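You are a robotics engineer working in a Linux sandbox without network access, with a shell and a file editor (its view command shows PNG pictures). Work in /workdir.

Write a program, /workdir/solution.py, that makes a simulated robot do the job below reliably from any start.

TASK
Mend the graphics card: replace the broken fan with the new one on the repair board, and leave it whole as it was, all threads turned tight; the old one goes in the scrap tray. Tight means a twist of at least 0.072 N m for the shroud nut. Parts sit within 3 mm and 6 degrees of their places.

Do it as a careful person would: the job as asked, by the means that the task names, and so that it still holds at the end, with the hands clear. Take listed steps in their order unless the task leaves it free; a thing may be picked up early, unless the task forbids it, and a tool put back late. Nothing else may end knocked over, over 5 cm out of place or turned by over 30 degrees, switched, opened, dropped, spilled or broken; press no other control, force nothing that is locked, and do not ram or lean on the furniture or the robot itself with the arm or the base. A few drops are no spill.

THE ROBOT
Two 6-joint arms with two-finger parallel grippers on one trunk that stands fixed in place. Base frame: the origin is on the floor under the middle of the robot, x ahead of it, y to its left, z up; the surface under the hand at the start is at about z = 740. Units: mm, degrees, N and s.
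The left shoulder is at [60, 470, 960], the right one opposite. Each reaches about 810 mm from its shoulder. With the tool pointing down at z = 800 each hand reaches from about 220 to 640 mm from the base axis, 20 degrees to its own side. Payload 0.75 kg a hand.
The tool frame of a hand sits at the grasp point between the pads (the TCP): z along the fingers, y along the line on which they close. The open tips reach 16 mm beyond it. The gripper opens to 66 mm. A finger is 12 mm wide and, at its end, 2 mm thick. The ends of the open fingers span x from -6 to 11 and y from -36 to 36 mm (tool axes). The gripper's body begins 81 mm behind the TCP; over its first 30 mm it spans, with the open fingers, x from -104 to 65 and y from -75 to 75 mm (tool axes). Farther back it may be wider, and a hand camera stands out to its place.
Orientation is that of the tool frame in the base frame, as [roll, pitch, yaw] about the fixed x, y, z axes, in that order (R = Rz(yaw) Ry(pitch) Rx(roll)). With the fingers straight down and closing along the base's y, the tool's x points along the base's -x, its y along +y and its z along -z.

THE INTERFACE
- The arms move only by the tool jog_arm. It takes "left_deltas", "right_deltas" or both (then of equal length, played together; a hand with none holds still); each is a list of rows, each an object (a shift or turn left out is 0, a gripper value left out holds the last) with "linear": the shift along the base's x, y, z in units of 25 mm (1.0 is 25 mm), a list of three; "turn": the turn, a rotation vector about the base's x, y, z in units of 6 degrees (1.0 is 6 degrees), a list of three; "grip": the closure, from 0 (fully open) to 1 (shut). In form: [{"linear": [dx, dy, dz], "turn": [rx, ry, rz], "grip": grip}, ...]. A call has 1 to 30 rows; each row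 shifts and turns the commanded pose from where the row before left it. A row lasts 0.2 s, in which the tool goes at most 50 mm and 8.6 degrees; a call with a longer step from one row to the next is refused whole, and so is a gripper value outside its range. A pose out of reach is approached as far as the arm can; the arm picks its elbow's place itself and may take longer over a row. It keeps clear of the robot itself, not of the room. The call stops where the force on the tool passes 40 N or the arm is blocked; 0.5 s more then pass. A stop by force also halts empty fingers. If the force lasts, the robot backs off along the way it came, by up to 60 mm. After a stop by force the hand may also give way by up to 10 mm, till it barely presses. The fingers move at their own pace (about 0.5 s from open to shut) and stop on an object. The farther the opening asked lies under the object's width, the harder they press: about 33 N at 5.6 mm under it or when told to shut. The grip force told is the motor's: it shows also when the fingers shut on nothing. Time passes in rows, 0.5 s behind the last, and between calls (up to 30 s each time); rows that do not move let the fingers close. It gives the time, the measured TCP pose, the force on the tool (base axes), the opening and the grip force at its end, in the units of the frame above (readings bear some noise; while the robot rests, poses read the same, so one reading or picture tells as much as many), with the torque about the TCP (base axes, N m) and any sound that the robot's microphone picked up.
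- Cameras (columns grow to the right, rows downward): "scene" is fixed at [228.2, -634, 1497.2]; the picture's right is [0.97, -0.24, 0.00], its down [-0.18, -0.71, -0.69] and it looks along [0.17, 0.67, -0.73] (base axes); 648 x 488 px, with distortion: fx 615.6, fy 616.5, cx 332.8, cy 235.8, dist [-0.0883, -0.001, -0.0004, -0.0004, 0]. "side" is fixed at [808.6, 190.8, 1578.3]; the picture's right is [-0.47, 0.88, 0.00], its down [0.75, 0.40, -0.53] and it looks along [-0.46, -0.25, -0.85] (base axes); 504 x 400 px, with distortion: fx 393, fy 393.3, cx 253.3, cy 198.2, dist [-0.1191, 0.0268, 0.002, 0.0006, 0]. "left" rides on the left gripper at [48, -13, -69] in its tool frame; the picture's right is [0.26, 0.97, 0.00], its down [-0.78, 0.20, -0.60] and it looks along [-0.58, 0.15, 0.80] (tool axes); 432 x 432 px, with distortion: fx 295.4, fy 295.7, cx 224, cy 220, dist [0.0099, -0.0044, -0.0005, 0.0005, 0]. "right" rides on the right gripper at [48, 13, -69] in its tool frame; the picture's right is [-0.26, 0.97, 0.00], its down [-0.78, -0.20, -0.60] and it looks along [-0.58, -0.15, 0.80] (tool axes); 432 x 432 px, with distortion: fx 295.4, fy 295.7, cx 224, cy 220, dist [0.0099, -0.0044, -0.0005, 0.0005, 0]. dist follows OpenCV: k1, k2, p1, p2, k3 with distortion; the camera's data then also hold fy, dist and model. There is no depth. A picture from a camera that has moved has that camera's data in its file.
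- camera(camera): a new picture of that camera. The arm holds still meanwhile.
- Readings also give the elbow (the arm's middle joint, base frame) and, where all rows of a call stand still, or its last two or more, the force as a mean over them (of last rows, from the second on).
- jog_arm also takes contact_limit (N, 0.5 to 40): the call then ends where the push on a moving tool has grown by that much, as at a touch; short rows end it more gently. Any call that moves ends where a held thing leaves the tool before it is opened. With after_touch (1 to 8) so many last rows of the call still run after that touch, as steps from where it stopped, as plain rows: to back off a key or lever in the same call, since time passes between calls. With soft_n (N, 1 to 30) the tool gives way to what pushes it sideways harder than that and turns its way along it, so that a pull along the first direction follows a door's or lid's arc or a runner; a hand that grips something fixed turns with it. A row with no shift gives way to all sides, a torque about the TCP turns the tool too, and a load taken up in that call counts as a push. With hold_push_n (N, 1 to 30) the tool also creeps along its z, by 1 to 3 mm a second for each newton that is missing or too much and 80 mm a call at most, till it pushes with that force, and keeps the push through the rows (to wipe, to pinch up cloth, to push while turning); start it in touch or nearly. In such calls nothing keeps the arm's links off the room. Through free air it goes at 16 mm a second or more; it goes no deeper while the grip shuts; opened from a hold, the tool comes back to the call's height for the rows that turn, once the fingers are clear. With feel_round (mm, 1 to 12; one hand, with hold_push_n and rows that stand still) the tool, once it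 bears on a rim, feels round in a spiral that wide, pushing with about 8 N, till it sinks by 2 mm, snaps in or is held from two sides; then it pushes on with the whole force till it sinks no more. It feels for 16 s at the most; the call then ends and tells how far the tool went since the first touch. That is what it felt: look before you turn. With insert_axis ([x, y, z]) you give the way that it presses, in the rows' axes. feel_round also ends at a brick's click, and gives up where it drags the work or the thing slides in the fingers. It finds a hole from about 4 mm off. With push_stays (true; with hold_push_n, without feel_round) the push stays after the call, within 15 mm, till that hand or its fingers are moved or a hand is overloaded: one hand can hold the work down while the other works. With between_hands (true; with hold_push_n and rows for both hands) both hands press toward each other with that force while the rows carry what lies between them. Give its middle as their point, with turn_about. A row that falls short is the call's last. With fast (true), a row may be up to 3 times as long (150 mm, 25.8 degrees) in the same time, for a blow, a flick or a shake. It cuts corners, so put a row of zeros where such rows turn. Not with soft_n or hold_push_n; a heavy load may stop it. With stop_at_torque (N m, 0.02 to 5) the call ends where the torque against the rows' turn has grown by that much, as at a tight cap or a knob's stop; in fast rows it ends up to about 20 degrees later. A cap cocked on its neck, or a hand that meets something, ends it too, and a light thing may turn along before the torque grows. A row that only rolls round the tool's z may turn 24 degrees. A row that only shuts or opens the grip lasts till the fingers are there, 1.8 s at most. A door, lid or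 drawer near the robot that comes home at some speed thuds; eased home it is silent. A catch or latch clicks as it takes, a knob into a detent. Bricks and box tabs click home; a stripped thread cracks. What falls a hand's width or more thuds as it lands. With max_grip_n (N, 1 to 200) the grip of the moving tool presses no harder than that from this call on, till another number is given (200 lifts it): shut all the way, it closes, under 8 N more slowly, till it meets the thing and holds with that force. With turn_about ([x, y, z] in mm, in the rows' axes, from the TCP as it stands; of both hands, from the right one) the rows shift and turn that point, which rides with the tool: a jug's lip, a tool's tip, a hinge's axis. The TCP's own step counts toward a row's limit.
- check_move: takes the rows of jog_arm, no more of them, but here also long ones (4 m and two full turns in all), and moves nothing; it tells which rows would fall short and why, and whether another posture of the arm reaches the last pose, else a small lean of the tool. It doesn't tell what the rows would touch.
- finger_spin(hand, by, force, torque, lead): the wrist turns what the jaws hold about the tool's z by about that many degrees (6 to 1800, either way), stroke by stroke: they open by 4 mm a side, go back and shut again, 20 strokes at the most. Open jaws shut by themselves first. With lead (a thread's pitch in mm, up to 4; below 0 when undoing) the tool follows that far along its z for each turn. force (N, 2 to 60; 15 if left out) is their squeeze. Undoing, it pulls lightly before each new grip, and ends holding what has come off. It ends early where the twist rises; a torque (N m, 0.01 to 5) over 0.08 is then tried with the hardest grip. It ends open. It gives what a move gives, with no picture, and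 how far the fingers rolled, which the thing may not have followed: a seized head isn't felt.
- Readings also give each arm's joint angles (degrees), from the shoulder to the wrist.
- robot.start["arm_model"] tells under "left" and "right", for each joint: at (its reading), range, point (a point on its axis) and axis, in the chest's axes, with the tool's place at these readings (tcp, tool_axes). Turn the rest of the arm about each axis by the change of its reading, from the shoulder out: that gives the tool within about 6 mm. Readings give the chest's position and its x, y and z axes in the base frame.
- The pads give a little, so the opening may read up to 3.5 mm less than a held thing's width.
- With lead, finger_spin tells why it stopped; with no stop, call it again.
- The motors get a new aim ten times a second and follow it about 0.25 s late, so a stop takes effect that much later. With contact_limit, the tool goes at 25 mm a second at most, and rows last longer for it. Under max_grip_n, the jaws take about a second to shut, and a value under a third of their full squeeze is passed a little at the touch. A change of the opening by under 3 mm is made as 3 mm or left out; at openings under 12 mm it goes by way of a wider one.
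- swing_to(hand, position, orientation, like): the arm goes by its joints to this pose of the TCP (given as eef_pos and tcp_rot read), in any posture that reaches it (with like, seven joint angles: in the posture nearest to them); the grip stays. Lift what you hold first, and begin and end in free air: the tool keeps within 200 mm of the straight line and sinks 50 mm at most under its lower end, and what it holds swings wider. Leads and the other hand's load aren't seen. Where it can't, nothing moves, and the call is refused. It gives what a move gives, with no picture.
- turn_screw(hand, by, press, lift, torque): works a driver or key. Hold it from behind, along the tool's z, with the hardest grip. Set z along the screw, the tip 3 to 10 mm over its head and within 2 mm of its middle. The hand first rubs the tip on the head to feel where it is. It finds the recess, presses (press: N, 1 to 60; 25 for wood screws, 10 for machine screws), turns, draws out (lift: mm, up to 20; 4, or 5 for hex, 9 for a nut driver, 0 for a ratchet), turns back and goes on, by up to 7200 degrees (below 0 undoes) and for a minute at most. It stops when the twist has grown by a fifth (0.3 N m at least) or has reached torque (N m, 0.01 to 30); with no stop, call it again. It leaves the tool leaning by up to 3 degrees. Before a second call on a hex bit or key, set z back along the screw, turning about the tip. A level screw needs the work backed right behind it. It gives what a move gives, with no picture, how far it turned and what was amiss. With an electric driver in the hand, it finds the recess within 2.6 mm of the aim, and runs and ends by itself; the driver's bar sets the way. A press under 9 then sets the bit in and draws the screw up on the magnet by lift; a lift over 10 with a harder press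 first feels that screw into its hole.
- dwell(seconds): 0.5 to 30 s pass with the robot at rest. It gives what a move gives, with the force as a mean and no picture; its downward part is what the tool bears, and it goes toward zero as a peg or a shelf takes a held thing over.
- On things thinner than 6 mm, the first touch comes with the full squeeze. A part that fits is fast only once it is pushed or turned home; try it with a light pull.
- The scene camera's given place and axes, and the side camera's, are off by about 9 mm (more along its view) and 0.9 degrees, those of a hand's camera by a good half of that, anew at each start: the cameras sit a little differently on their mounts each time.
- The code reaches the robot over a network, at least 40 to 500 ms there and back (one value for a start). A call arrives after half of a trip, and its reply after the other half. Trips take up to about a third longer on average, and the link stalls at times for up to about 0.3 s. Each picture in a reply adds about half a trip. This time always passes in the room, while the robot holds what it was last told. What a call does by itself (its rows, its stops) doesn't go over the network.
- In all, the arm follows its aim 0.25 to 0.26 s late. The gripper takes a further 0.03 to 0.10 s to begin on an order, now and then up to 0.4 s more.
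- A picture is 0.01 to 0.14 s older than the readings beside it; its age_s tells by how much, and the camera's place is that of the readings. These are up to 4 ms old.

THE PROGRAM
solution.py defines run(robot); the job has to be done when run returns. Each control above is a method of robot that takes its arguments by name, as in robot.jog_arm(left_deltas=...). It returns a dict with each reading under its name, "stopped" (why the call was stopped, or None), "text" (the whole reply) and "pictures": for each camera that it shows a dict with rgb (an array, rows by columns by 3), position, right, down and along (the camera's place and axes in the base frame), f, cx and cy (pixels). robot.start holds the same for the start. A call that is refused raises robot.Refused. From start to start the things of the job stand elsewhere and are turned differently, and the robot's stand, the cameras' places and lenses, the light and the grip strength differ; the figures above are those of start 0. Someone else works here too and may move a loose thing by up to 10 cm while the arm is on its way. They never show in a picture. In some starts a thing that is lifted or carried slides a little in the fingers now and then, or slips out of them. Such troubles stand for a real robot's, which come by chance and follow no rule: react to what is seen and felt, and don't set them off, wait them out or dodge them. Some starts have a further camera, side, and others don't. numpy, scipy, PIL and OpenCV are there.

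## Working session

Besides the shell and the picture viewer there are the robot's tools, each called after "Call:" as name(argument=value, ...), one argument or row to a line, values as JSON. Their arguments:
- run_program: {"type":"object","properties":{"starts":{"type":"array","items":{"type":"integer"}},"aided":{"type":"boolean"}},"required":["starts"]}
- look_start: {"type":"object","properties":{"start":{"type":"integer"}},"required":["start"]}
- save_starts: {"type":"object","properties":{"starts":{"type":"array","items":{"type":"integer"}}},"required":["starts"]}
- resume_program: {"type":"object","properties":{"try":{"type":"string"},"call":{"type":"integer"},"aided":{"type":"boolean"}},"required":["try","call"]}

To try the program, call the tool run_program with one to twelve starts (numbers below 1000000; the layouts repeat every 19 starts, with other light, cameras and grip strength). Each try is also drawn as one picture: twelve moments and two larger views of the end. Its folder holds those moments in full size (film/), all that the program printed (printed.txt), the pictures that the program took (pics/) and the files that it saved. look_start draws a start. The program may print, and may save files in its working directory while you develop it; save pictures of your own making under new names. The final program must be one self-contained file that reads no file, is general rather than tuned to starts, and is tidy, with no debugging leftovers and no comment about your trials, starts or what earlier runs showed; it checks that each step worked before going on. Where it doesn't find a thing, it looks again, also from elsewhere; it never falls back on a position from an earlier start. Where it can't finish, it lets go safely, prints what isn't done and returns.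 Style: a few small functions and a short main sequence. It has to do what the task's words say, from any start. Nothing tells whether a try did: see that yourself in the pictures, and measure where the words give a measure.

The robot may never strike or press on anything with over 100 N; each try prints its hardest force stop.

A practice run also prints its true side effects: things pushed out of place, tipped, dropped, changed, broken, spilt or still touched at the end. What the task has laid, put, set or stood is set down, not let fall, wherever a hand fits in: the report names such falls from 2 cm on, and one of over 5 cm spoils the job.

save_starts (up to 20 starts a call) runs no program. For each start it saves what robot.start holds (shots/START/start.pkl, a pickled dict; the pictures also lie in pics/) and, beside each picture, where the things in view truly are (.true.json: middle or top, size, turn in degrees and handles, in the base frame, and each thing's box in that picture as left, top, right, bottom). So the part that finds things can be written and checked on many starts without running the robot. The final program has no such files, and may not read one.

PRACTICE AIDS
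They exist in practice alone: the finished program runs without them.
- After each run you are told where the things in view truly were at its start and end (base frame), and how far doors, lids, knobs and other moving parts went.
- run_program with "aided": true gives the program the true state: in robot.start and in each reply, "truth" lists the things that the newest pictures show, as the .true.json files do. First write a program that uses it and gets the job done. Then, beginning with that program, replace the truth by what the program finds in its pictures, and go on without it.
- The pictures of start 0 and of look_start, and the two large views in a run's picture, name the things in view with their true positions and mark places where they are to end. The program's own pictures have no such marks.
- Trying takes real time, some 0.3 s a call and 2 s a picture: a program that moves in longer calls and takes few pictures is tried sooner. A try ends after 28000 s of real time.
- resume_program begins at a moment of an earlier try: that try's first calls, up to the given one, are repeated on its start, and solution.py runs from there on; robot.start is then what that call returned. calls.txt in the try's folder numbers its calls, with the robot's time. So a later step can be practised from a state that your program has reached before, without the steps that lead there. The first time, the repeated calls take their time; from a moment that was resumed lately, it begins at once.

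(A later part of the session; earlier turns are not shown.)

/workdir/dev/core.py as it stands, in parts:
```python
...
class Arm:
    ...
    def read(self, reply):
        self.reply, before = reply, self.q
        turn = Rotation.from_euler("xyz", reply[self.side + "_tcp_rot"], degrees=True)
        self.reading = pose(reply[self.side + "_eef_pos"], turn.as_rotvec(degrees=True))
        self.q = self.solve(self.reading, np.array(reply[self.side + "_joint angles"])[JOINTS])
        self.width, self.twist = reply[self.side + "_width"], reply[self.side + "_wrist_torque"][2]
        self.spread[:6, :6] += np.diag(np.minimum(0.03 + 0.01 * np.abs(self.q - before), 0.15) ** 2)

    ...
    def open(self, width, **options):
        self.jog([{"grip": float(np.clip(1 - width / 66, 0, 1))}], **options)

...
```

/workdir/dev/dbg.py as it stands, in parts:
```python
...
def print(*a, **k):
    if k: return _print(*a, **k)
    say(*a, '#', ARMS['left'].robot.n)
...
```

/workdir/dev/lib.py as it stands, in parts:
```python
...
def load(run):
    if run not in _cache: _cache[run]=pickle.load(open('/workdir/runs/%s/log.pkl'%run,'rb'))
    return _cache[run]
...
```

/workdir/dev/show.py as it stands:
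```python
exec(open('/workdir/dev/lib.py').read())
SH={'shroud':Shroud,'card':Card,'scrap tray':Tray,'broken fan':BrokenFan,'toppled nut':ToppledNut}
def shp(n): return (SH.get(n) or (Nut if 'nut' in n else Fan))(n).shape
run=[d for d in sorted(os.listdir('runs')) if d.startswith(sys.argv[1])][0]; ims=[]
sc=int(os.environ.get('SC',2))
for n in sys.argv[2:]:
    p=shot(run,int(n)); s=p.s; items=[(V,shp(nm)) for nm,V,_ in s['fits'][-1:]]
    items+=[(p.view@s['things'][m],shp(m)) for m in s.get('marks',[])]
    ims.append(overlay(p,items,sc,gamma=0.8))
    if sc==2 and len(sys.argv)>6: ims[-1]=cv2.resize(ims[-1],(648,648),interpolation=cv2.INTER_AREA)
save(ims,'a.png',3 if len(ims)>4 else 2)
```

```bash
cd /workdir; grep -n "STEP" runs/033_start115/log.txt; sed -n '/STEP 8/,$p' runs/033_start115/log.txt | grep -v "rolled\|locate" | cut -c1-200 | head -150
```

```text
1:STEP 0 prepare # 0 t 0 cpu 0
2:STEP 1 survey # 10 t 10.7 cpu 1
20:STEP 2 take_off left nut # 41 t 62.2 cpu 20
44:STEP 3 take_off right nut # 130 t 205.1 cpu 22
68:STEP 4 take_off shroud # 217 t 349.1 cpu 23
87:STEP 5 scrap broken fan # 247 t 387.4 cpu 25
111:STEP 6 install new fan # 278 t 426.8 cpu 28
132:STEP 7 install shroud # 311 t 471.9 cpu 31
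153:STEP 8 fasten left nut # 346 t 518.7 cpu 33
236:STEP 9 fasten right nut # 528 t 832.7 cpu 53
364:STEP 10 recover # 689 t 1078.7 cpu 86
365:STEP 11 withdraw # 692 t 1085.3 cpu 86
STEP 8 fasten left nut # 346 t 518.7 cpu 33
  choose left nut 16 ('left', 0, 0, 0, 'cramped', np.int64(0))
  choose left nut 32 ('left', 0, 0, 0, 'cramped', np.int64(0))
  refit left nut # 351 0.70 by [ 0.51 -1.66 -0.9   0.07  0.03  0.  ] at [ -1.08 128.8   -2.99] [(391, 103, 758, -177, 0), (393, -159, 758, -106, 0)]
  refit left nut # 355 0.00 by [ 0.  0.  0. -0.  0.  0.] at [ -1.08 128.8   -2.99] [(423, 154, 756, 149, 90), (393, -159, 758, -106, 0)]
the left nut is not where it was # 355
  refit toppled nut # 361 0.91 by [-1.32  0.33  1.18  0.1  -0.02 -0.71] at [ 30.98 181.05   1.18] [(423, 154, 756, 149, 90), (393, -159, 758, -106, 0)]
  refit toppled nut # 361 0.61 by [ 0.37  0.12 -0.32 -0.13 -0.01 -0.51] at [-34.67 -87.81  -0.32] [(423, 154, 756, 149, 90), (393, -159, 758, -106, 0)]
  refit toppled nut # 361 0.46 by [-2.    0.57 -0.76  0.1  -0.21 -1.27] at [-29.05  90.08  -0.76] [(423, 154, 756, 149, 90), (393, -159, 758, -106, 0)]
  refit toppled nut # 361 0.49 by [-2.56 -0.59  1.9   0.23 -0.12 -0.17] at [21.48 94.42 47.9 ] [(423, 154, 756, 149, 90), (393, -159, 758, -106, 0)]
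  refit toppled nut # 363 0.76 by [ 0.3   0.04  0.57  0.91 -0.37 -0.6 ] at [ 30.7  181.17   1.75] [(423, 154, 756, 149, 90), (393, -159, 758, -106, 0)]
  spot toppled nut [ 30. 180.]
  choose toppled nut 16 ('left', 180, 5, 0, 'cramped', np.int64(0))
  choose toppled nut 32 ('left', 180, 5, 0, 'cramped', np.int64(0))
  refit toppled nut # 366 0.81 by [ 1.47 -0.67  1.04  0.24  0.01  1.06] at [ 29.81 182.51   2.79] [(423, 154, 756, 149, 90), (393, -159, 758, -106, 0)]
  refit toppled nut # 368 0.71 by [ 0.33 -0.92  0.73  0.36 -0.03  0.67] at [ 30.   183.49   3.5 ] [(423, 154, 756, 149, 90), (393, -159, 758, -106, 0)]
  refit toppled nut # 370 0.56 by [ 0.42 -1.02 -0.09  0.18 -0.03  0.89] at [ 30.14 184.58   3.39] [(423, 154, 756, 149, 90), (393, -159, 758, -106, 0)]
  held  toppled nut # 372 0.78 by [ 0.3   0.15 -0.3  -0.06  0.09 -1.39] [(423, 155, 756, 149, 90), (393, -159, 758, -106, 0)]
  held  toppled nut # 375 0.85 by [-0.08  0.15 -0.09 -0.02 -0.09 -0.28] [(423, 154, 785, 150, 88), (393, -159, 758, -106, 0)]
  held  toppled nut # 377 0.37 by [-0.08  0.37  0.33 -0.42 -0.06  0.25] [(424, 154, 782, -51, 79), (393, -159, 758, -106, 0)]
  held  toppled nut # 379 0.37 by [-0.15  0.39  0.26 -0.4  -0.08  0.29] [(424, 153, 759, -51, 79), (393, -159, 758, -106, 0)]
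pressed left # 380 load [ 28.54 178.1    2.78  -0.17   0.05 -55.08] roll -76.1 w 14.7 z 770.0 F [-8.7, 7.5, 12.9] 0.03 [(424, 153, 756, -54, 90), (393, -159, 758, -106, 0)]
  refit toppled nut # 384 0.81 by [0.28 0.33 1.84 0.94 0.49 0.8 ] at [ 28.97 178.06   4.62] [(424, 152, 756, -54, 90), (393, -159, 758, -106, 0)]
  refit toppled nut # 389 0.99 by [-0.01  3.79 -0.01  0.08  0.01  0.36] at [ 32.04 180.28   4.67] [(424, 152, 756, -54, 90), (393, -159, 758, -106, 0)]
  refit toppled nut # 391 0.88 by [ 0.54  0.21 -1.23 -0.    0.03 -1.13] at [ 32.54 179.98   3.43] [(424, 152, 756, -54, 90), (393, -159, 758, -106, 0)]
  refit toppled nut # 395 0.72 by [ 0.32  0.09 -1.28 -0.09  0.02 -0.57] at [ 32.8  179.79   2.15] [(424, 152, 756, -54, 90), (393, -159, 758, -106, 0)]
  held  toppled nut # 397 0.76 by [-0.54 -0.05 -0.37 -0.27 -0.15 -0.24] [(424, 153, 756, -55, 90), (393, -159, 758, -106, 0)]
pressed left # 402 load [ 23.88 173.12  10.08 -73.29  37.57 -45.82] roll 131.8 w 14.7 z 782.6 F [-7.2, 3.8, 7.8] -0.08 [(424, 150, 759, -39, 11), (393, -159, 758, -106, 0)]
  refit left nut # 410 0.69 by [ 0.5  -0.08 -1.7   0.58  0.15  0.  ] at [ 30.5  179.92  -1.7 ] [(426, 152, 758, -39, 0), (393, -159, 758, -106, 0)]
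  refit toppled nut # 410 0.59 by [ 1.06  0.4  -0.22  0.19  0.16  0.95] at [28.65 91.08 -0.22] [(426, 152, 758, -39, 0), (393, -159, 758, -106, 0)]
  refit left nut # 412 0.70 by [ 1.47  0.03 -0.91  0.58  0.26 -0.  ] at [ 31.97 179.96  -2.61] [(426, 152, 758, -39, 0), (393, -159, 758, -106, 0)]
  choose left nut 16 ('left', 0, 0, 0, 'cramped', np.int64(0))
  choose left nut 32 ('left', 0, 0, 0, 'cramped', np.int64(0))
  refit left nut # 416 0.70 by [ 0.62 -0.08 -0.2   0.04 -0.04  0.  ] at [ 32.59 179.89  -2.82] [(426, 152, 758, -39, 0), (393, -159, 758, -106, 0)]
  refit left nut # 418 0.70 by [ 1.13 -1.41  0.68 -0.09 -0.03 -0.  ] at [ 33.72 178.47  -2.18] [(426, 152, 758, -39, 0), (393, -159, 758, -106, 0)]
  refit left nut # 420 0.70 by [-0.25 -0.09  1.17 -0.2  -0.05 -0.  ] at [ 33.48 178.36  -1.01] [(426, 152, 758, -39, 0), (393, -159, 758, -106, 0)]
  held  left nut # 422 0.57 by [ 1.42  0.41  0.55 -0.88  0.82 -0.01] [(428, 152, 758, -40, 0), (393, -159, 758, -106, 0)]
  held  left nut # 425 0.55 by [ 0.07 -0.12 -0.24  0.07  0.06  0.  ] [(428, 152, 791, -40, 1), (393, -159, 758, -106, 0)]
  held  left nut # 430 0.43 by [ 0.16  0.68 -0.09  1.83 -0.27 -0.01] [(393, 41, 817, -40, 1), (393, -159, 758, -106, 0)]
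  held  left nut # 433 0.39 by [-0.03 -0.02 -0.01  0.08 -0.24 -0.  ] [(397, 42, 813, -40, 2), (393, -159, 758, -106, 0)]
pressed left # 439 load [ 4.43 68.58 47.1  -0.3  -0.22 -0.18] roll 40.0 w 14.7 z 816.0 F [0.5, 0.0, 9.8] -0.01 [(397, 42, 806, -41, 3), (393, -159, 758, -106, 0)]
  held  left nut # 440 0.37 by [-0.11  0.05 -0.04  0.46  0.34  0.  ] [(397, 42, 806, -41, 3), (393, -159, 758, -106, 0)]
  held  left nut # 442 0.44 by [-0.13 -0.04 -0.06  0.13  0.39  0.  ] [(393, 42, 813, -41, 3), (393, -159, 758, -106, 0)]
pressed left # 445 load [-0.18 67.95 43.49 -0.   -0.03  0.16] roll 39.1 w 14.7 z 812.4 F [0.0, 1.3, 10.4] -0.03 [(393, 41, 803, -42, 0), (393, -159, 758, -106, 0)]
  held  left nut # 446 0.40 by [0.02 0.06 0.31 3.   0.31 0.02] [(393, 41, 803, -42, 0), (393, -159, 758, -106, 0)]
  refit left nut # 450 0.57 by [ 0.59  0.24  1.16 -1.01  1.01  0.  ] at [ 0.64 67.82 45.05] [(393, 41, 803, -42, 0), (393, -159, 758, -106, 0)]
  # 520 jog_arm {'stop_at_torque': 0.08000000000000002} ['stopped in row 9 (left hand): the torque grew by the amount asked; the commanded pose is now the measured one']
  # 523 jog_arm {'stop_at_torque': 0.1} ['stopped in row 3 (left hand): the torque grew by the amount asked; the commanded pose is now the measured one']
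  refit left nut # 528 0.53 by [ 0.21  0.14 -3.71 -0.27  0.17 -0.  ] at [ 0.77 68.09 41.34] [(392, 42, 799, -64, 0), (393, -159, 758, -106, 0)]
STEP 9 fasten right nut # 528 t 832.7 cpu 53
  choose right nut 16 ('right', 0, 0, 0, 'cramped', np.int64(0))
  choose right nut 32 ('right', 0, 0, 0, 'cramped', np.int64(0))
  refit right nut # 533 0.69 by [ 0.73 -2.45 -0.64 -0.04  0.05  0.  ] at [   0.86 -132.21   -2.44] [(392, 42, 799, -64, 0), (393, -159, 758, -106, 0)]
  refit right nut # 536 0.64 by [ 0.1   0.27 -0.04  0.08  0.01 -0.  ] at [   0.97 -131.94   -2.48] [(392, 42, 799, -64, 0), (393, -159, 758, -106, 0)]
  refit right nut # 538 0.69 by [ 0.07 -0.29  0.85  0.21 -0.06 -0.  ] at [   1.05 -132.22   -1.62] [(392, 42, 799, -64, 0), (393, -159, 758, -106, 0)]
  held  right nut # 540 0.53 by [0.32 0.04 0.49 0.46 0.12 0.  ] [(392, 42, 799, -64, 0), (393, -158, 758, -105, 0)]
  held  right nut # 543 0.38 by [-0.13  0.18  0.2   0.56 -0.06 -0.  ] [(392, 42, 799, -64, 0), (393, -159, 791, -105, 0)]
  held  right nut # 548 0.63 by [ 0.08 -0.66 -0.01 -1.37  0.02 -0.  ] [(392, 42, 799, -64, 0), (390, -95, 821, -105, 0)]
  held  right nut # 550 0.53 by [ 0.03 -0.08  0.07 -0.08 -0.12  0.  ] [(392, 42, 799, -64, 0), (396, -94, 813, -105, 2)]
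pressed right # 555 load [  5.21 -68.36  48.64   0.35  -0.63  -0.05] roll -37.7 w 14.7 z 816.5 F [-0.7, -1.3, 12.1] 0.0 [(392, 42, 799, -64, 0), (397, -94, 806, -105, 3)]
  held  right nut # 556 0.47 by [ 0.07 -0.74 -0.22 -3.16  0.37 -0.02] [(392, 42, 799, -64, 0), (397, -94, 806, -105, 3)]
  held  right nut # 558 0.58 by [-0.49 -0.18 -0.27 -1.43  0.26 -0.01] [(392, 42, 799, -64, 0), (391, -96, 812, -105, 2)]
pressed right # 562 load [  1.97 -66.34  47.62   0.44  -0.61   0.04] roll -40.3 w 14.7 z 817.2 F [1.1, 0.7, 10.0] 0.03 [(392, 42, 799, -64, 0), (394, -92, 806, -104, 2)]
  held  right nut # 563 0.47 by [ 0.04 -0.51  0.31 -2.52  0.27 -0.01] [(392, 42, 799, -64, 0), (394, -92, 806, -104, 2)]
  held  right nut # 565 0.74 by [-0.14 -0.53  0.46 -0.49  0.38 -0.  ] [(392, 42, 799, -64, 0), (397, -95, 811, -105, 2)]
pressed right # 571 load [  4.93 -66.55  47.47   0.67  -0.34   0.1 ] roll -43.2 w 14.7 z 816.8 F [1.1, -1.0, 11.2] 0.1 [(392, 42, 799, -64, 0), (397, -93, 806, -104, 5)]
  held  right nut # 572 0.41 by [ 0.2  -0.05  0.2  -4.36  0.08 -0.01] [(392, 42, 799, -64, 0), (397, -92, 806, -104, 6)]
  held  right nut # 574 0.62 by [-0.39 -1.32  0.15 -3.01  0.16 -0.01] [(392, 42, 799, -64, 0), (392, -96, 811, -104, 4)]
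pressed right # 576 load [  1.44 -67.    48.33   0.56  -0.45   0.19] roll -51.4 w 14.7 z 818.1 F [-0.7, -0.4, 10.6] 0.14 [(392, 42, 799, -64, 0), (394, -93, 806, -104, 3)]
  held  right nut # 577 0.81 by [-0.31 -1.25  0.93 -2.65  0.12 -0.01] [(392, 42, 799, -64, 0), (394, -93, 806, -104, 3)]
  held  right nut # 579 0.97 by [ 0.01 -0.23  0.08 -0.55  0.26 -0.  ] [(392, 42, 799, -64, 0), (396, -94, 811, -104, 2)]
pressed right # 582 load [  4.81 -66.64  48.51   0.77  -0.21   0.12] roll -56.5 w 14.4 z 817.3 F [-0.6, 0.9, 9.3] 0.11 [(393, 42, 799, -64, 0), (397, -91, 806, -105, 7)]
  held  right nut # 583 0.70 by [ 0.05 -0.56  0.38 -0.22 -0.03  0.  ] [(393, 42, 799, -64, 0), (397, -91, 806, -105, 7)]
  held  right nut # 586 0.78 by [-0.02 -0.17  0.09 -0.91 -0.08  0.  ] [(393, 42, 799, -64, 0), (391, -94, 811, -105, 8)]
pressed right # 592 load [  0.96 -64.96  45.92   0.78  -0.61   0.12] roll -57.9 w 14.4 z 814.5 F [0.9, 1.6, 6.9] 0.14 [(393, 42, 799, -64, 0), (393, -89, 804, -108, 28)]
  held  right nut # 593 0.25 by [ 0.02 -0.17 -0.43 -0.09 -0.01  0.  ] [(393, 42, 799, -64, 0), (393, -89, 804, -109, 29)]
  held  right nut # 595 0.30 by [-0.06  1.21  1.09 -0.71 -0.01  0.  ] [(393, 42, 799, -64, 0), (397, -93, 811, -109, 31)]
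pressed right # 598 load [  4.3  -65.08  45.54   0.85  -0.38  -0.03] roll -58.2 w 14.4 z 814.3 F [-0.8, -0.5, 7.5] 0.05 [(393, 42, 799, -64, 0), (396, -89, 804, -110, 36)]
  held  right nut # 599 0.24 by [ 0.33 -0.1   0.88 -0.23  0.01 -0.  ] [(393, 42, 799, -64, 0), (396, -89, 804, -110, 36)]
  held  right nut # 601 0.30 by [ 0.35  0.14  0.81 -0.21  0.04 -0.  ] [(393, 42, 799, -64, 0), (392, -92, 813, -110, 37)]
pressed right # 605 load [ -0.35 -66.15  43.84   0.48  -0.12   0.43] roll -58.3 w 14.4 z 812.5 F [-0.5, 0.1, 5.7] 0.09 [(393, 42, 799, -64, 0), (392, -90, 803, -110, 38)]
  held  right nut # 606 0.26 by [-0.05  0.51  0.92 -0.09  0.   -0.  ] [(393, 42, 799, -64, 0), (392, -90, 803, -110, 38)]
the right nut does not go home # 606
  spot right nut [   0. -130.]
  held  right nut # 608 0.19 by [ 0.13 -1.23 -1.06  0.39  0.    0.  ] [(393, 42, 799, -64, 0), (391, -91, 821, -110, 38)]
  held  right nut # 613 0.19 by [ 0.12  0.37  1.01 -0.03  0.02 -0.  ] [(393, 42, 799, -64, 0), (391, -155, 792, -110, 38)]
  held  right nut # 615 0.00 by [ 0. -0.  0. -0.  0. -0.] [(393, 42, 799, -64, 0), (393, -153, 770, -110, 38)]
pressed right # 616 load [  -1.17 -128.75    1.76    0.43    0.13    0.5 ] roll -74.6 w 14.4 z 770.0 F [-3.2, -3.5, 13.2] 0.17 [(393, 42, 799, -64, 0), (391, -153, 762, -110, 38)]
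  refit right nut # 620 0.08 by [ 0.05  0.01  0.14 -0.02  0.24  0.  ] at [  -1.12 -128.75    1.9 ] [(393, 42, 799, -64, 0), (390, -144, 756, -173, 90)]
the right nut is not where it was # 620
  refit right nut # 626 0.57 by [-0.47  0.54 -0.2  -0.14  0.02  0.  ] at [  -1.47 -118.46   -0.2 ] [(393, 42, 799, -64, 0), (390, -144, 756, -173, 90)]
  refit toppled nut # 626 0.87 by [-0.89 -0.81 -0.46  0.17 -0.34 -1.07] at [  -0.22 -119.08   -0.46] [(393, 42, 799, -64, 0), (390, -144, 756, -173, 90)]
  refit toppled nut # 626 0.47 by [-3.12 -0.34  1.6   0.13 -0.24  0.8 ] at [-28.93 -93.86   1.6 ] [(393, 42, 799, -64, 0), (390, -144, 756, -173, 90)]
  refit toppled nut # 626 0.47 by [-1.11 -0.36  0.36  0.37 -0.18  3.1 ] at [ 31.79 -95.85   0.36] [(393, 42, 799, -64, 0), (390, -144, 756, -173, 90)]
  refit toppled nut # 628 0.96 by [ 0.71 -0.07 -0.45  0.69 -0.15  0.59] at [  -0.94 -119.09   -0.9 ] [(393, 42, 799, -64, 0), (390, -144, 756, -173, 90)]
  spot toppled nut [-40. 130.]
  choose toppled nut 16 ('right', 0, -5, 16, 'cramped', np.int64(1))
  choose toppled nut 32 ('right', 0, -5, 16, 'cramped', np.int64(1))
  refit toppled nut # 631 0.68 by [-1.28 -1.7   0.9   0.07 -0.04 -0.1 ] at [   0.13 -117.23   -0.05] [(393, 42, 799, -64, 0), (390, -144, 756, -173, 90)]
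  refit toppled nut # 635 0.65 by [ 1.61 -0.76  1.1   0.2  -0.   -1.37] at [  -1.55 -116.65    1.06] [(393, 42, 799, -64, 0), (390, -144, 756, -173, 90)]
  refit toppled nut # 638 0.25 by [-0.85  0.48  0.11  0.    0.01  0.19] at [  -0.66 -117.04    1.16] [(393, 42, 799, -64, 0), (390, -144, 756, -173, 90)]
the toppled nut is not where it was # 638
  refit right nut # 644 0.53 by [-0.23  1.61  0.48 -0.2   0.02 -0.  ] at [  -1.23 -120.39    0.48] [(393, 42, 799, -64, 0), (390, -144, 756, -173, 90)]
  refit toppled nut # 644 0.96 by [-1.07 -0.54 -0.73  0.79 -0.07 -0.61] at [  -0.01 -120.33   -0.73] [(393, 42, 799, -64, 0), (390, -144, 756, -173, 90)]
  refit toppled nut # 644 0.49 by [-2.04 -0.03  0.9   0.34 -0.19  1.58] at [ 32.23 -96.97   0.9 ] [(393, 42, 799, -64, 0), (390, -144, 756, -173, 90)]
  refit toppled nut # 646 0.93 by [ 1.86 -0.89 -0.45  0.57 -0.27  0.95] at [  -1.97 -119.67   -1.19] [(393, 42, 799, -64, 0), (390, -144, 756, -173, 90)]
  spot toppled nut [-40. 130.]
  choose toppled nut 16 ('right', 0, -5, 16, 'cramped', np.int64(2))
  choose toppled nut 32 ('right', 0, -5, 16, 'cramped', np.int64(2))
  refit toppled nut # 649 0.66 by [-0.97 -1.13  1.19  0.2  -0.03 -0.72] at [  -1.15 -118.39   -0.02] [(393, 42, 799, -64, 0), (390, -144, 756, -173, 90)]
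  refit toppled nut # 652 0.75 by [-0.01 -1.73  1.71  0.56 -0.02 -0.93] at [  -1.35 -116.63    1.63] [(393, 42, 799, -64, 0), (390, -144, 756, -173, 90)]
  refit toppled nut # 657 0.19 by [-0.45 -0.25 -0.11  0.   -0.    0.08] at [  -0.93 -116.34    1.52] [(392, 42, 799, -64, 0), (390, -144, 756, -173, 90)]
the toppled nut is not where it was # 657
  refit right nut # 663 0.53 by [-0.77  1.17  0.28 -0.17 -0.02 -0.  ] at [  -2.77 -119.83    0.28] [(392, 42, 799, -64, 0), (390, -144, 756, -173, 90)]
  refit toppled nut # 663 0.94 by [-0.55 -0.9  -0.34  0.79 -0.07 -0.69] at [  -1.57 -120.04   -0.34] [(392, 42, 799, -64, 0), (390, -144, 756, -173, 90)]
  refit toppled nut # 663 0.50 by [-1.61 -0.36  0.75  0.41 -0.18  1.75] at [ 30.86 -96.36   0.75] [(392, 42, 799, -64, 0), (390, -144, 756, -173, 90)]
  refit toppled nut # 663 0.46 by [-0.81  0.31  0.17  0.25 -0.06  0.04] at [ -28.81 -115.69   46.17] [(392, 42, 799, -64, 0), (390, -144, 756, -173, 90)]
  refit toppled nut # 665 0.99 by [ 1.09 -0.81 -0.23  0.65 -0.18  0.16] at [  -2.76 -119.37   -0.58] [(392, 42, 799, -64, 0), (390, -144, 756, -173, 90)]
  spot toppled nut [-40. 130.]
  choose toppled nut 16 ('right', 0, -5, 16, 'cramped', np.int64(2))
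  choose toppled nut 32 ('right', 0, -5, 16, 'cramped', np.int64(2))
  refit toppled nut # 668 0.76 by [-1.76 -1.38  1.1   0.23 -0.03 -0.09] at [  -1.18 -117.76    0.48] [(392, 42, 799, -64, 0), (390, -144, 756, -173, 90)]
  refit toppled nut # 671 0.72 by [ 0.87 -1.17  1.28  0.57  0.02 -0.92] at [  -2.18 -116.67    1.73] [(392, 42, 799, -64, 0), (390, -144, 756, -173, 90)]
  refit toppled nut # 673 0.22 by [ 0.07 -0.18 -0.01  0.01 -0.    0.15] at [  -2.27 -116.49    1.7 ] [(393, 42, 799, -64, 0), (390, -144, 756, -173, 90)]
the toppled nut is not where it was # 673
  refit right nut # 679 0.48 by [-0.35  1.56  0.39 -0.36  0.03  0.  ] at [  -3.35 -119.44    0.39] [(393, 42, 799, -63, 0), (390, -144, 756, -173, 90)]
  refit toppled nut # 679 0.94 by [-0.83 -1.1  -0.24  0.61 -0.14 -0.23] at [  -2.32 -119.8    -0.24] [(393, 42, 799, -63, 0), (390, -144, 756, -173, 90)]
  refit toppled nut # 679 0.47 by [-0.93  1.91  1.44 -0.15 -0.01 -1.16] at [ -1.58 -75.95   1.44] [(393, 42, 799, -63, 0), (390, -144, 756, -173, 90)]
  refit toppled nut # 679 0.50 by [-3.3  -0.54  2.12  0.15 -0.22  1.58] at [-31.1  -94.65   2.12] [(393, 42, 799, -63, 0), (390, -144, 756, -173, 90)]
  refit toppled nut # 679 0.57 by [ 0.28 -0.12  0.04 -0.    0.14  0.19] at [-35.27  83.14   0.04] [(393, 42, 799, -63, 0), (390, -144, 756, -173, 90)]
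  refit toppled nut # 679 0.46 by [-0.58 -1.88  0.92  0.3  -0.14  0.83] at [  -7.25 -102.17   46.92] [(393, 42, 799, -63, 0), (390, -144, 756, -173, 90)]
  refit toppled nut # 681 0.94 by [ 0.97 -0.39 -0.35  0.76 -0.1  -0.12] at [  -3.33 -119.54   -0.59] [(393, 42, 799, -63, 0), (390, -144, 756, -173, 90)]
  spot toppled nut [-40. 130.]
  choose toppled nut 16 ('right', 0, -5, 16, 'cramped', np.int64(1))
  choose toppled nut 32 ('right', 0, -5, 16, 'cramped', np.int64(1))
  refit toppled nut # 684 0.66 by [-1.03 -1.25  0.89  0.18 -0.02  0.18] at [  -2.46 -118.15    0.26] [(393, 42, 799, -63, 0), (390, -144, 756, -173, 90)]
  refit toppled nut # 686 0.75 by [ 1.68 -1.56  1.25  0.61  0.03 -0.72] at [  -4.33 -116.78    1.48] [(393, 42, 799, -63, 0), (390, -144, 756, -173, 90)]
  refit toppled nut # 689 0.27 by [ 8.93  0.36  1.76  0.07  0.06 -2.68] at [ -13.16 -118.1     3.29] [(393, 42, 799, -63, 0), (390, -144, 756, -173, 90)]
the toppled nut is not where it was # 689
not done: fasten right nut # 689
STEP 10 recover # 689 t 1078.7 cpu 86
STEP 11 withdraw # 692 t 1085.3 cpu 86
real 1299 cpu 85.4
```

```bash
cd /workdir; grep -h "feel_round" runs/03[0-2]*/log.txt runs/02[5-9]*/log.txt | cut -c1-500; python3 - <<'EOF'
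exec(open('/workdir/dev/lib.py').read())
for run in ['031_start11','032_start11']:
    LOG,_=load(run)
    for n,(name,k,r) in enumerate(LOG):
        if 'feel_round' in k: print(run,n,{a:(b if 'deltas' not in a else len(b)) for a,b in k.items()}); print('\n'.join(l for l in r['text'].split('\n') if not l.startswith(('left_j','right_j','chest','left_e','right_el'))))
EOF
for r in 102:501 110:593 116:588 117:421 118:353 117:346; do s=${r%:*}; n=${r#*:}; echo "== $s"; grep -B3 -A1 "not where it was # $n" runs/033_start$s/log.txt | cut -c1-200; done
```

```text
== 102
  refit right nut # 498 0.70 by [ 0.17  1.68 -0.39  0.03  0.02  0.  ] at [ 75.67 -13.61  -0.6 ] [(392, 141, 799, 154, 0), (467, 58, 758, -175, 0)]
  locate left # 501 False 0 0.00 7 jump [0. 0. 0. 0. 0. 0.]
  refit right nut # 501 0.00 by [ 0. -0. -0. -0.  0.  0.] at [ 75.67 -13.61  -0.6 ] [(392, 141, 799, 154, 0), (521, 54, 758, 158, 0)]
the right nut is not where it was # 501
  refit right nut # 507 0.68 by [-0.04 -0.71 -0.47  0.42  0.26  0.  ] at [131.96 -19.71  -0.47] [(392, 141, 799, 154, 0), (521, 54, 758, 158, 0)]
== 110
  locate right # 589 True 56 0.89 1 jump [-0.21 -0.13 -0.37 -0.04 -0.02  0.02]
  locate right # 593 True 121 0.97 1 jump [-0.03 -0.15  0.38  0.04 -0.01  0.07]
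  refit right nut # 593 0.34 by [ 0.6   0.18  0.67 -1.99  2.42  0.01] at [ -0.7  -69.57  42.81] [(343, 92, 799, -176, 0), (343, -46, 803, -105, 0)]
the right nut is not where it was # 593
  refit toppled nut # 599 0.51 by [-1.2   0.07  1.56  0.17 -0.09  1.59] at [-29.77 -90.82   1.56] [(343, 92, 799, -176, 0), (343, -46, 803, -105, 0)]
== 116
pressed right # 584 load [  -2.11 -129.13    0.75   -0.      0.06    0.26] roll -69.1 w 11.9 z 766.0 F [-3.0, -2.4, 22.1] 0.13 [(343, -59, 799, -115, 0), (339, -263, 765, -108, 5)]
  locate right # 588 True 163 0.97 1 jump [-0.73 -0.92  0.32 -0.06 -0.02  0.07]
  refit right nut # 588 0.02 by [-0.11  0.03  0.01 -0.16 -0.64 -0.  ] at [  -2.21 -129.1     0.76] [(343, -59, 799, -115, 0), (339, -262, 758, -108, 0)]
the right nut is not where it was # 588
  refit right nut # 594 0.70 by [-0.37  0.67  0.43  0.15 -0.13  0.  ] at [  -1.37 -137.33    0.43] [(343, -59, 799, -115, 0), (339, -262, 758, -108, 0)]
== 117
  refit shroud # 418 1.00 by [-1.6   0.    1.96 -0.02 -0.24  0.11] at [-94.73   0.81   0.99] [(350, -27, 754, -90, 0)]
  locate right # 421 True 38 0.84 1 jump [0.22 0.17 0.08 0.01 0.01 0.02]
  refit shroud # 421 0.57 by [10.16  4.82  0.04  0.08  0.13  0.2 ] at [-84.55   5.59   1.06] [(360, 39, 754, -90, 0)]
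the shroud is not where it was # 421
  refit shroud # 427 1.00 by [-0.06 -0.07  1.05 -0.19 -0.22 -0.17] at [-84.06  66.93   1.05] [(360, 39, 754, -90, 0)]
== 118
  refit shroud # 351 1.00 by [-1.27  2.09 -0.16  0.24 -0.    0.02] at [93.75 92.48 -0.14] [(487, 164, 754, -90, 0)]
  locate left # 353 False 22 0.76 1 jump [0. 0. 0. 0. 0. 0.]
  refit shroud # 353 0.23 by [-8.58  0.05 -0.42 -0.   -0.03 -0.35] at [85.16 92.55 -0.52] [(480, 252, 754, -91, 0)]
the shroud is not where it was # 353
  refit shroud # 359 0.87 by [ 0.43  2.45  0.31  0.67  0.07 -0.51] at [ 86.43 180.45   0.31] [(480, 252, 754, -91, 0)]
== 117
  held  broken fan # 346 0.89 by [ 0.01  0.04 -0.04  0.04 -0.09 -0.02] [(512, -260, 796, -90, 1)]
  locate right # 346 False 14 0.70 1 jump [0. 0. 0. 0. 0. 0.]
  refit scrap tray # 346 0.44 by [-9.61  0.91  3.36 -0.37 -0.09 -1.45] at [  60.29 -232.06    0.71] [(503, -263, 760, -90, 0)]
the scrap tray is not where it was # 346
  spot broken fan [  70. -235.]Traceback (most recent call last):
  File "<stdin>", line 3, in <module>
  File "<string>", line 6, in load
FileNotFoundError: [Errno 2] No such file or directory: '/workdir/runs/031_start11/log.pkl'
```

```bash
cd /workdir; ls runs/032_start11 | head; grep -l "feel" runs/0*/*.txt; grep -h -i "sank\|feel" runs/03[0-2]*/printed.txt runs/03[0-2]*/calls.txt | cut -c1-600 | head -20; cat dev/exp7.py | head -60
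```

```text
calls.txt
film
film.png
pics
printed.txt
solution.py
runs/031_start11/printed.txt
feel 853.5 [297.6, -88.6, 805.2] [1.5, -3.1, 3.8] stopped in row 2 (left hand): it sank and bears again, or is held from two sides; the commanded pose is now the measured one ['the left tool went since the first touch: [0.1, -1.2, -8.7]', 'stopped in row 2 (left hand): it sank and bears again, or is held from two sides; the commanded pose is now the measured one']
feel again 871.9 [298.3, -89.2, 805.1] [1.0, -14.3, 8.6] None ['the left tool went since the first touch: [0.6, 0.0, -0.2]']
feel 891.9 [297.6, -87.0, 804.8] [2.2, -4.5, 3.9] stopped in row 2 (left hand): it sank and bears again, or is held from two sides; the commanded pose is now the measured one ['the left tool went since the first touch: [-5.5, 0.2, -6.1]', 'stopped in row 2 (left hand): it sank and bears again, or is held from two sides; the commanded pose is now the measured one']
def run(robot):
    L,R=Arm(robot,'left'),Arm(robot,'right')
    for A in (R,L): A.swing(A.rest)
    A=L; out=open('reach.txt','w')
    def ok(x,y,z,turn,lean=0):
        mid=downward((380,200,900),A.yaw); d=gap(mid,A.command)
        rows=[{'linear':list(d[:3]/25),'turn':list(d[3:]/6)}]
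        up=downward((x,y,z+60),A.yaw+turn)
        rows+=[{'linear':list((up[:3,3]-mid[:3,3])/25),'turn':[0,0,turn/6]}]
        d=gap(downward((x,y,z),A.yaw+turn,lean),up)
        rows+=[{'linear':list(d[:3]/25),'turn':list(d[3:]/6)}]
        t=robot.check_move(left_deltas=rows)['text']
        print(x,y,z,turn,lean,t.replace('\n',' | ')[:400],file=out,flush=True)
        return t
    for turn in (-135,-90,-45,0,45,90,135):
        res=[]
        for y in (-40,60,160,260):
            lo,hi=130,350
            for k in range(5):
                m=(lo+hi)/2; t=ok(m,y,770,turn)
                if 'short' in t: lo=m
                else: hi=m
            res.append(round(hi))
        print(turn,res)
    for lean in (-30,-40,45,50):
        print(lean,[(x,y) for x in (260,320,400,480) for y in (130,200,280,340) if 'short' in ok(x,y,768,0,lean)])
```

```bash
cd /workdir; SC=2 python3 dev/show.py 033_start117 346 && python3 - <<'EOF'
import cv2
a=cv2.imread('/workdir/a.png'); b=cv2.resize(cv2.imread('/workdir/runs/033_start115/n0638.jpg'),(864,864),interpolation=cv2.INTER_CUBIC)
import numpy as np
cv2.imwrite('/workdir/a.png',np.hstack([a[:864,:864],b]))
EOF
```

```text
(no output)
```

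View /workdir/a.png

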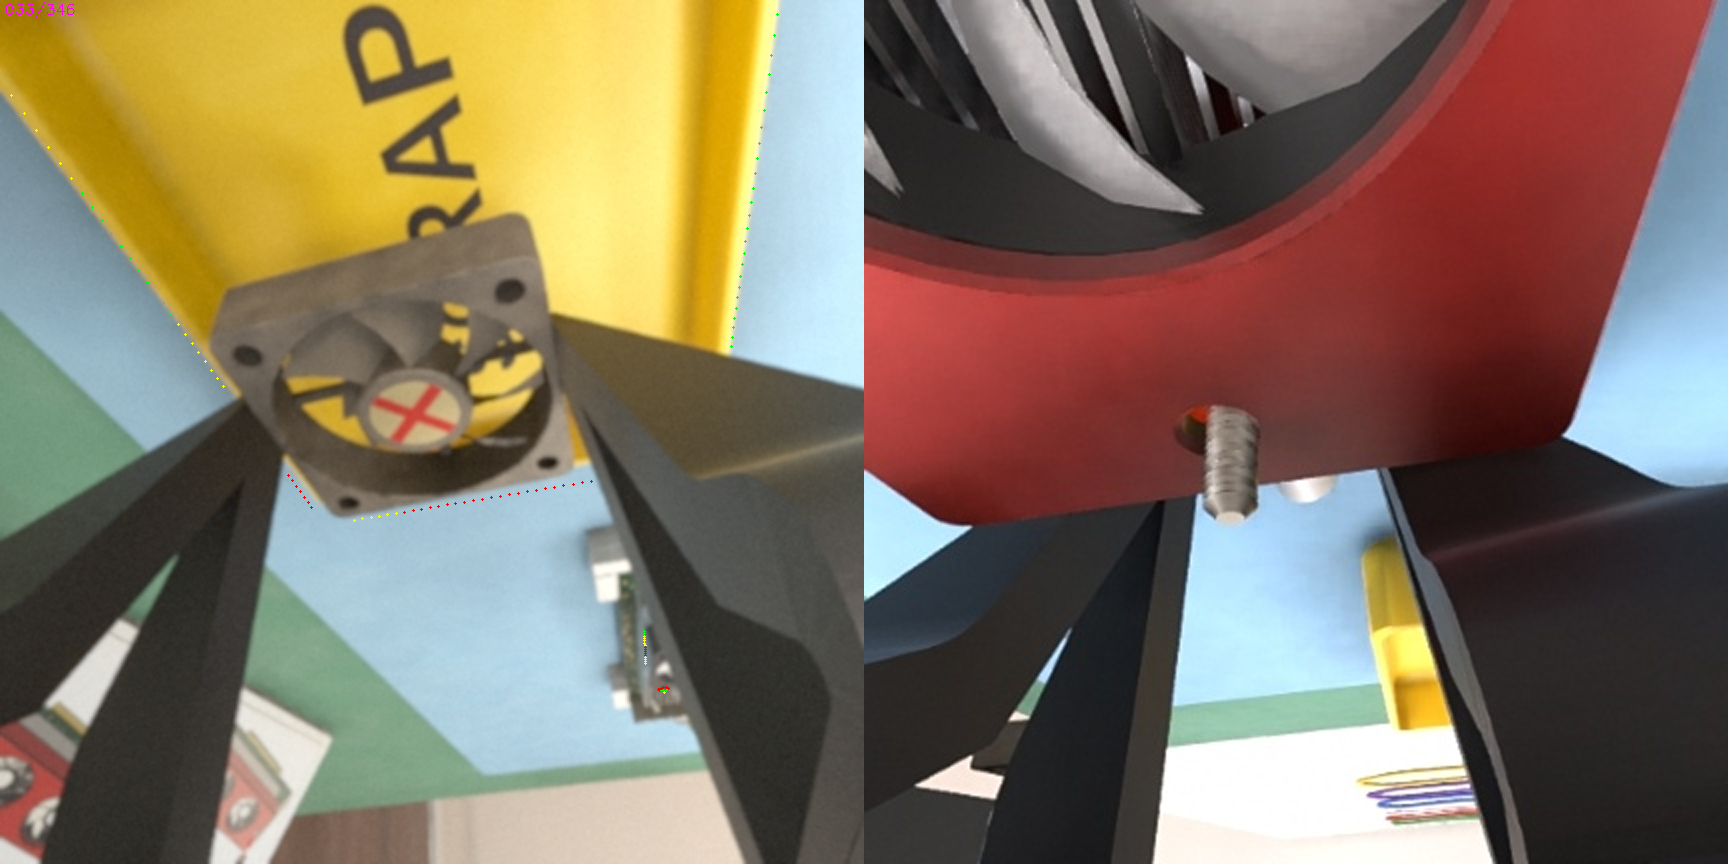

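```bash
cd /workdir; grep -n "tray" runs/033_start117/log.txt | cut -c1-200; sed -n '/STEP 5/,/STEP 6/p' runs/033_start117/log.txt | cut -c1-200; for s in 100 102 110 112 113 114 115 116 118 4; do echo "-- $s"; grep "refit scrap" runs/033_start$s/log.txt | tail -3| cut -c1-120; done
```

```text
14:  refit scrap tray # 32 1.00 by [ 1.14  1.86 -1.8  -0.46 -0.45  0.  ] at [  71.14 -234.14   -1.8 ] [(503, -263, 760, -90, 0)]
15:  refit scrap tray # 32 0.49 by [ 0.58 -4.15 -3.63  1.62  0.57  1.17] at [-12.51  -2.16  -3.63] [(503, -263, 760, -90, 0)]
16:  refit scrap tray # 34 0.87 by [-1.3   1.42 -1.02  2.36  1.44  0.73] at [  69.85 -232.73   -2.84] [(503, -263, 760, -90, 0)]
113:  refit scrap tray # 346 0.44 by [-9.61  0.91  3.36 -0.37 -0.09 -1.45] at [  60.29 -232.06    0.71] [(503, -263, 760, -90, 0)]
114:the scrap tray is not where it was # 346
125:  refit scrap tray # 367 1.00 by [ 0.29  1.74 -0.73 -1.39 -0.5   0.17] at [  61.29 -236.26   -0.73] [(504, -263, 760, -90, 0)]
126:  refit scrap tray # 367 0.52 by [-0.6   1.71  0.13  0.02  0.07 -1.66] at [  61.35 -291.32    0.13] [(504, -263, 760, -90, 0)]
127:  refit scrap tray # 369 1.00 by [-0.02 -0.82  1.06  1.03  0.37  0.06] at [  61.27 -237.05    0.35] [(504, -263, 760, -90, 0)]
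STEP 5 scrap broken fan # 327 t 479.1 cpu 24
  choose broken fan 16 ('right', 0, 0, 12, 'cramped', np.int64(0))
  choose broken fan 32 ('right', 0, 0, 12, 'cramped', np.int64(0))
  locate right # 330 True 138 0.59 7 jump [ 0.05  0.81  1.39  0.08 -0.    0.13]
  refit broken fan # 330 0.74 by [-0.47 -0.77  1.77  0.49  0.13  0.43] at [-0.47 30.23 27.77] [(443, 2, 780, -90, 0)]
  locate right # 332 True 92 0.74 1 jump [-0.09 -1.35 -0.49 -0.03 -0.01 -0.11]
  refit broken fan # 332 0.65 by [ 0.04 -0.84 -0.45  0.11  0.19 -0.32] at [-0.43 29.39 27.32] [(443, 2, 780, -90, 0)]
  locate right # 335 True 193 0.71 1 jump [ 0.09 -0.22  0.54  0.12 -0.12 -0.09]
  refit broken fan # 335 0.64 by [ 0.13  0.34 -0.4   0.08 -0.03  0.24] at [-0.3  29.74 26.92] [(443, 2, 780, -90, 0)]
  held  broken fan # 337 0.65 by [ 1.02 -0.53  0.86 -0.2   0.29 -0.4 ] [(444, 2, 780, -90, 0)]
  held  broken fan # 340 0.76 by [ 0.32  0.63 -0.86 -0.61 -0.25 -0.19] [(445, 2, 816, -90, 1)]
  locate right # 340 True 60 0.71 1 jump [-0.51  0.16  0.23 -0.01  0.04  0.07]
  held  broken fan # 345 0.87 by [-0.03 -0.02  0.    0.07  0.07  0.07] [(512, -260, 796, -90, 0)]
  locate right # 345 False 14 0.70 1 jump [0. 0. 0. 0. 0. 0.]
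  held  broken fan # 346 0.89 by [ 0.01  0.04 -0.04  0.04 -0.09 -0.02] [(512, -260, 796, -90, 1)]
  locate right # 346 False 14 0.70 1 jump [0. 0. 0. 0. 0. 0.]
  refit scrap tray # 346 0.44 by [-9.61  0.91  3.36 -0.37 -0.09 -1.45] at [  60.29 -232.06    0.71] [(503, -263, 760, -90, 0)]
the scrap tray is not where it was # 346
  spot broken fan [  70. -235.]
  held  broken fan # 348 0.81 by [ 0.02 -0.18  0.   -0.51 -0.14  0.07] [(514, -259, 791, -90, 1)]
  locate right # 348 False 8 0.67 1 jump [0. 0. 0. 0. 0. 0.]
  held  broken fan # 350 0.89 by [-0.04  0.01  0.3   0.72  0.13  0.08] [(514, -261, 789, -90, 1)]
  locate right # 350 False 13 0.59 7 jump [0. 0. 0. 0. 0. 0.]
  held  broken fan # 354 0.91 by [ 0.12  0.08 -0.18 -0.25 -0.35 -0.31] [(513, -262, 764, -90, 0)]
  locate right # 354 False 16 0.53 7 jump [0. 0. 0. 0. 0. 0.]
pressed right # 355 load [  73.08 -232.82    3.85    0.26   -0.66   -0.31] roll -77.9 w 49.1 z 772.9 F [-10.1, -3.0, 9.9] -0.01 [(516, -260, 758, -90, 0)]
  locate right # 359 False 39 0.43 7 jump [0. 0. 0. 0. 0. 0.]
  refit broken fan # 359 0.86 by [ 0.84 -0.12  0.16 -0.66  0.01  0.34] at [  73.92 -232.95    4.02] [(517, -260, 758, -90, 0)]
  refit scrap tray # 367 1.00 by [ 0.29  1.74 -0.73 -1.39 -0.5   0.17] at [  61.29 -236.26   -0.73] [(504, -263, 760, -90, 0)]
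  refit scrap tray # 367 0.52 by [-0.6   1.71  0.13  0.02  0.07 -1.66] at [  61.35 -291.32    0.13] [(504, -263, 760, -90, 0)]
  refit scrap tray # 369 1.00 by [-0.02 -0.82  1.06  1.03  0.37  0.06] at [  61.27 -237.05    0.35] [(504, -263, 760, -90, 0)]
  refit broken fan # 372 0.92 by [-0.04 -0.23  1.21 -0.18 -0.6  -0.08] at [  73.96 -234.23    1.21] [(517, -260, 758, -90, 0)]
  refit broken fan # 374 0.94 by [ 0.29  0.58  2.38 -0.02 -0.52 -0.09] at [  74.22 -233.65    3.59] [(517, -260, 758, -90, 0)]
STEP 6 install new fan # 374 t 538.7 cpu 40
-- 100
  refit scrap tray # 35 1.00 by [-0.59 -1.62  0.77  0.32  0.64  0.11] at [  53.4  -237.91   -1.44] [(453, -213, 760, -90
  refit scrap tray # 262 0.88 by [ 6.64  2.44  1.24  0.16 -0.04 -0.13] at [  60.04 -235.46   -0.22] [(453, -213, 760, -9
  refit scrap tray # 272 1.00 by [-0.93 -2.75  1.09  0.09 -0.14 -0.5 ] at [  59.1  -238.2     0.89] [(453, -213, 760, -9
-- 102
  refit scrap tray # 34 1.00 by [-1.86 -2.09  0.02  0.38  0.9   0.15] at [  55.26 -237.38    0.2 ] [(453, -163, 760, -90
  refit scrap tray # 299 0.94 by [ 4.45  2.72 -1.09  0.26 -0.08  0.06] at [  59.72 -234.69   -0.91] [(453, -163, 760, -9
  refit scrap tray # 309 1.00 by [-0.43 -2.18  1.09  0.14 -0.14 -0.27] at [  59.28 -236.86    0.19] [(453, -163, 760, -9
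-- 110
  refit scrap tray # 34 1.00 by [-2.43 -0.45  0.4   0.28  0.59  0.11] at [  65.16 -234.41    0.45] [(403, -213, 760, -90
  refit scrap tray # 272 0.90 by [-3.42 -0.83  0.41  0.04 -0.02 -0.06] at [  61.74 -235.24    0.85] [(403, -213, 760, -9
  refit scrap tray # 282 0.89 by [-2.01 -1.96 -1.92  0.06  0.04 -0.37] at [  59.74 -237.2    -1.07] [(403, -213, 760, -9
-- 112
  refit scrap tray # 35 1.00 by [-0.97 -0.48  0.48  0.25  0.52  0.05] at [  58.22 -235.61   -2.55] [(403, -213, 760, -90
  refit scrap tray # 285 0.99 by [ 1.58  0.65  1.73  0.55  0.2  -0.14] at [  59.8  -234.95   -0.83] [(403, -213, 760, -9
  refit scrap tray # 295 1.00 by [ 0.25 -0.83  0.45  0.08  0.06  0.11] at [  60.05 -235.78   -0.38] [(403, -213, 760, -9
-- 113
  refit scrap tray # 35 1.00 by [-2.73 -0.16  0.47  0.52  0.85  0.19] at [  64.31 -232.27   -0.3 ] [(453, -163, 760, -90
  refit scrap tray # 300 0.95 by [-3.81 -2.94 -0.54 -0.06 -0.13  0.1 ] at [  60.49 -235.22   -0.83] [(453, -163, 760, -9
  refit scrap tray # 310 1.00 by [ 0.07 -1.74  0.93 -0.   -0.06 -0.01] at [  60.56 -236.95    0.1 ] [(453, -163, 760, -9
-- 114
  refit scrap tray # 34 0.91 by [-0.84 -1.38 -0.33 -1.36  0.78  0.15] at [  48.57 -236.66   -0.49] [(503, -263, 760, -90
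  refit scrap tray # 272 0.83 by [10.68  1.09  0.4   0.24  0.16 -0.29] at [  59.25 -235.55   -0.13] [(503, -263, 760, -9
  refit scrap tray # 282 1.00 by [ 0.46 -2.04  0.56  0.58 -0.5  -0.57] at [  59.7  -237.57    0.49] [(503, -263, 760, -9
-- 115
  refit scrap tray # 35 1.00 by [-3.64  6.07  1.63 -0.8  -0.56 -0.15] at [  81.7  -226.96   -2.74] [(453, -263, 760, -90
  refit scrap tray # 268 0.71 by [-18.02  -5.93   1.32   0.33   0.1    0.25] at [  63.65 -232.82   -1.4 ] [(453, -263, 7
  refit scrap tray # 278 1.00 by [-2.67 -1.36 -1.87  0.39  0.15 -0.34] at [  60.99 -234.2    -3.25] [(453, -263, 760, -9
-- 116
  refit scrap tray # 41 1.00 by [-2.03  1.52  1.44  0.74  1.26  0.25] at [  67.21 -232.38   -1.38] [(403, -363, 760, -90
  refit scrap tray # 276 0.91 by [-6.51 -3.28  1.08  0.01 -0.19 -0.03] at [  60.7  -235.67   -0.27] [(403, -363, 760, -9
  refit scrap tray # 286 1.00 by [-0.37 -1.08  0.96 -0.02 -0.05 -0.12] at [  60.33 -236.74    0.69] [(403, -363, 760, -9
-- 118
  refit scrap tray # 36 1.00 by [-2.02 -1.41  0.97  0.13  0.79  0.16] at [  57.49 -237.37   -0.86] [(453, -163, 760, -90
  refit scrap tray # 301 1.00 by [ 3.47  1.27  1.08  1.1   0.18 -0.01] at [  60.95 -236.08    0.22] [(453, -163, 760, -9
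  refit scrap tray # 311 1.00 by [-0.42 -1.53  0.81 -0.14  0.03 -0.13] at [  60.53 -237.61    1.03] [(453, -163, 760, -9
-- 4
  refit scrap tray # 34 1.00 by [-1.93 -2.01  0.48  0.06  0.56  0.12] at [  58.42 -236.99   -0.84] [(453, -163, 760, -90
  refit scrap tray # 303 0.89 by [ 2.98  1.01  0.62  0.26 -0.11  0.04] at [  61.4  -235.98   -0.21] [(453, -163, 760, -9
  refit scrap tray # 313 1.00 by [-0.25 -0.86  0.57  0.14 -0.01 -0.1 ] at [  61.14 -236.84    0.36] [(453, -163, 760, -9
```

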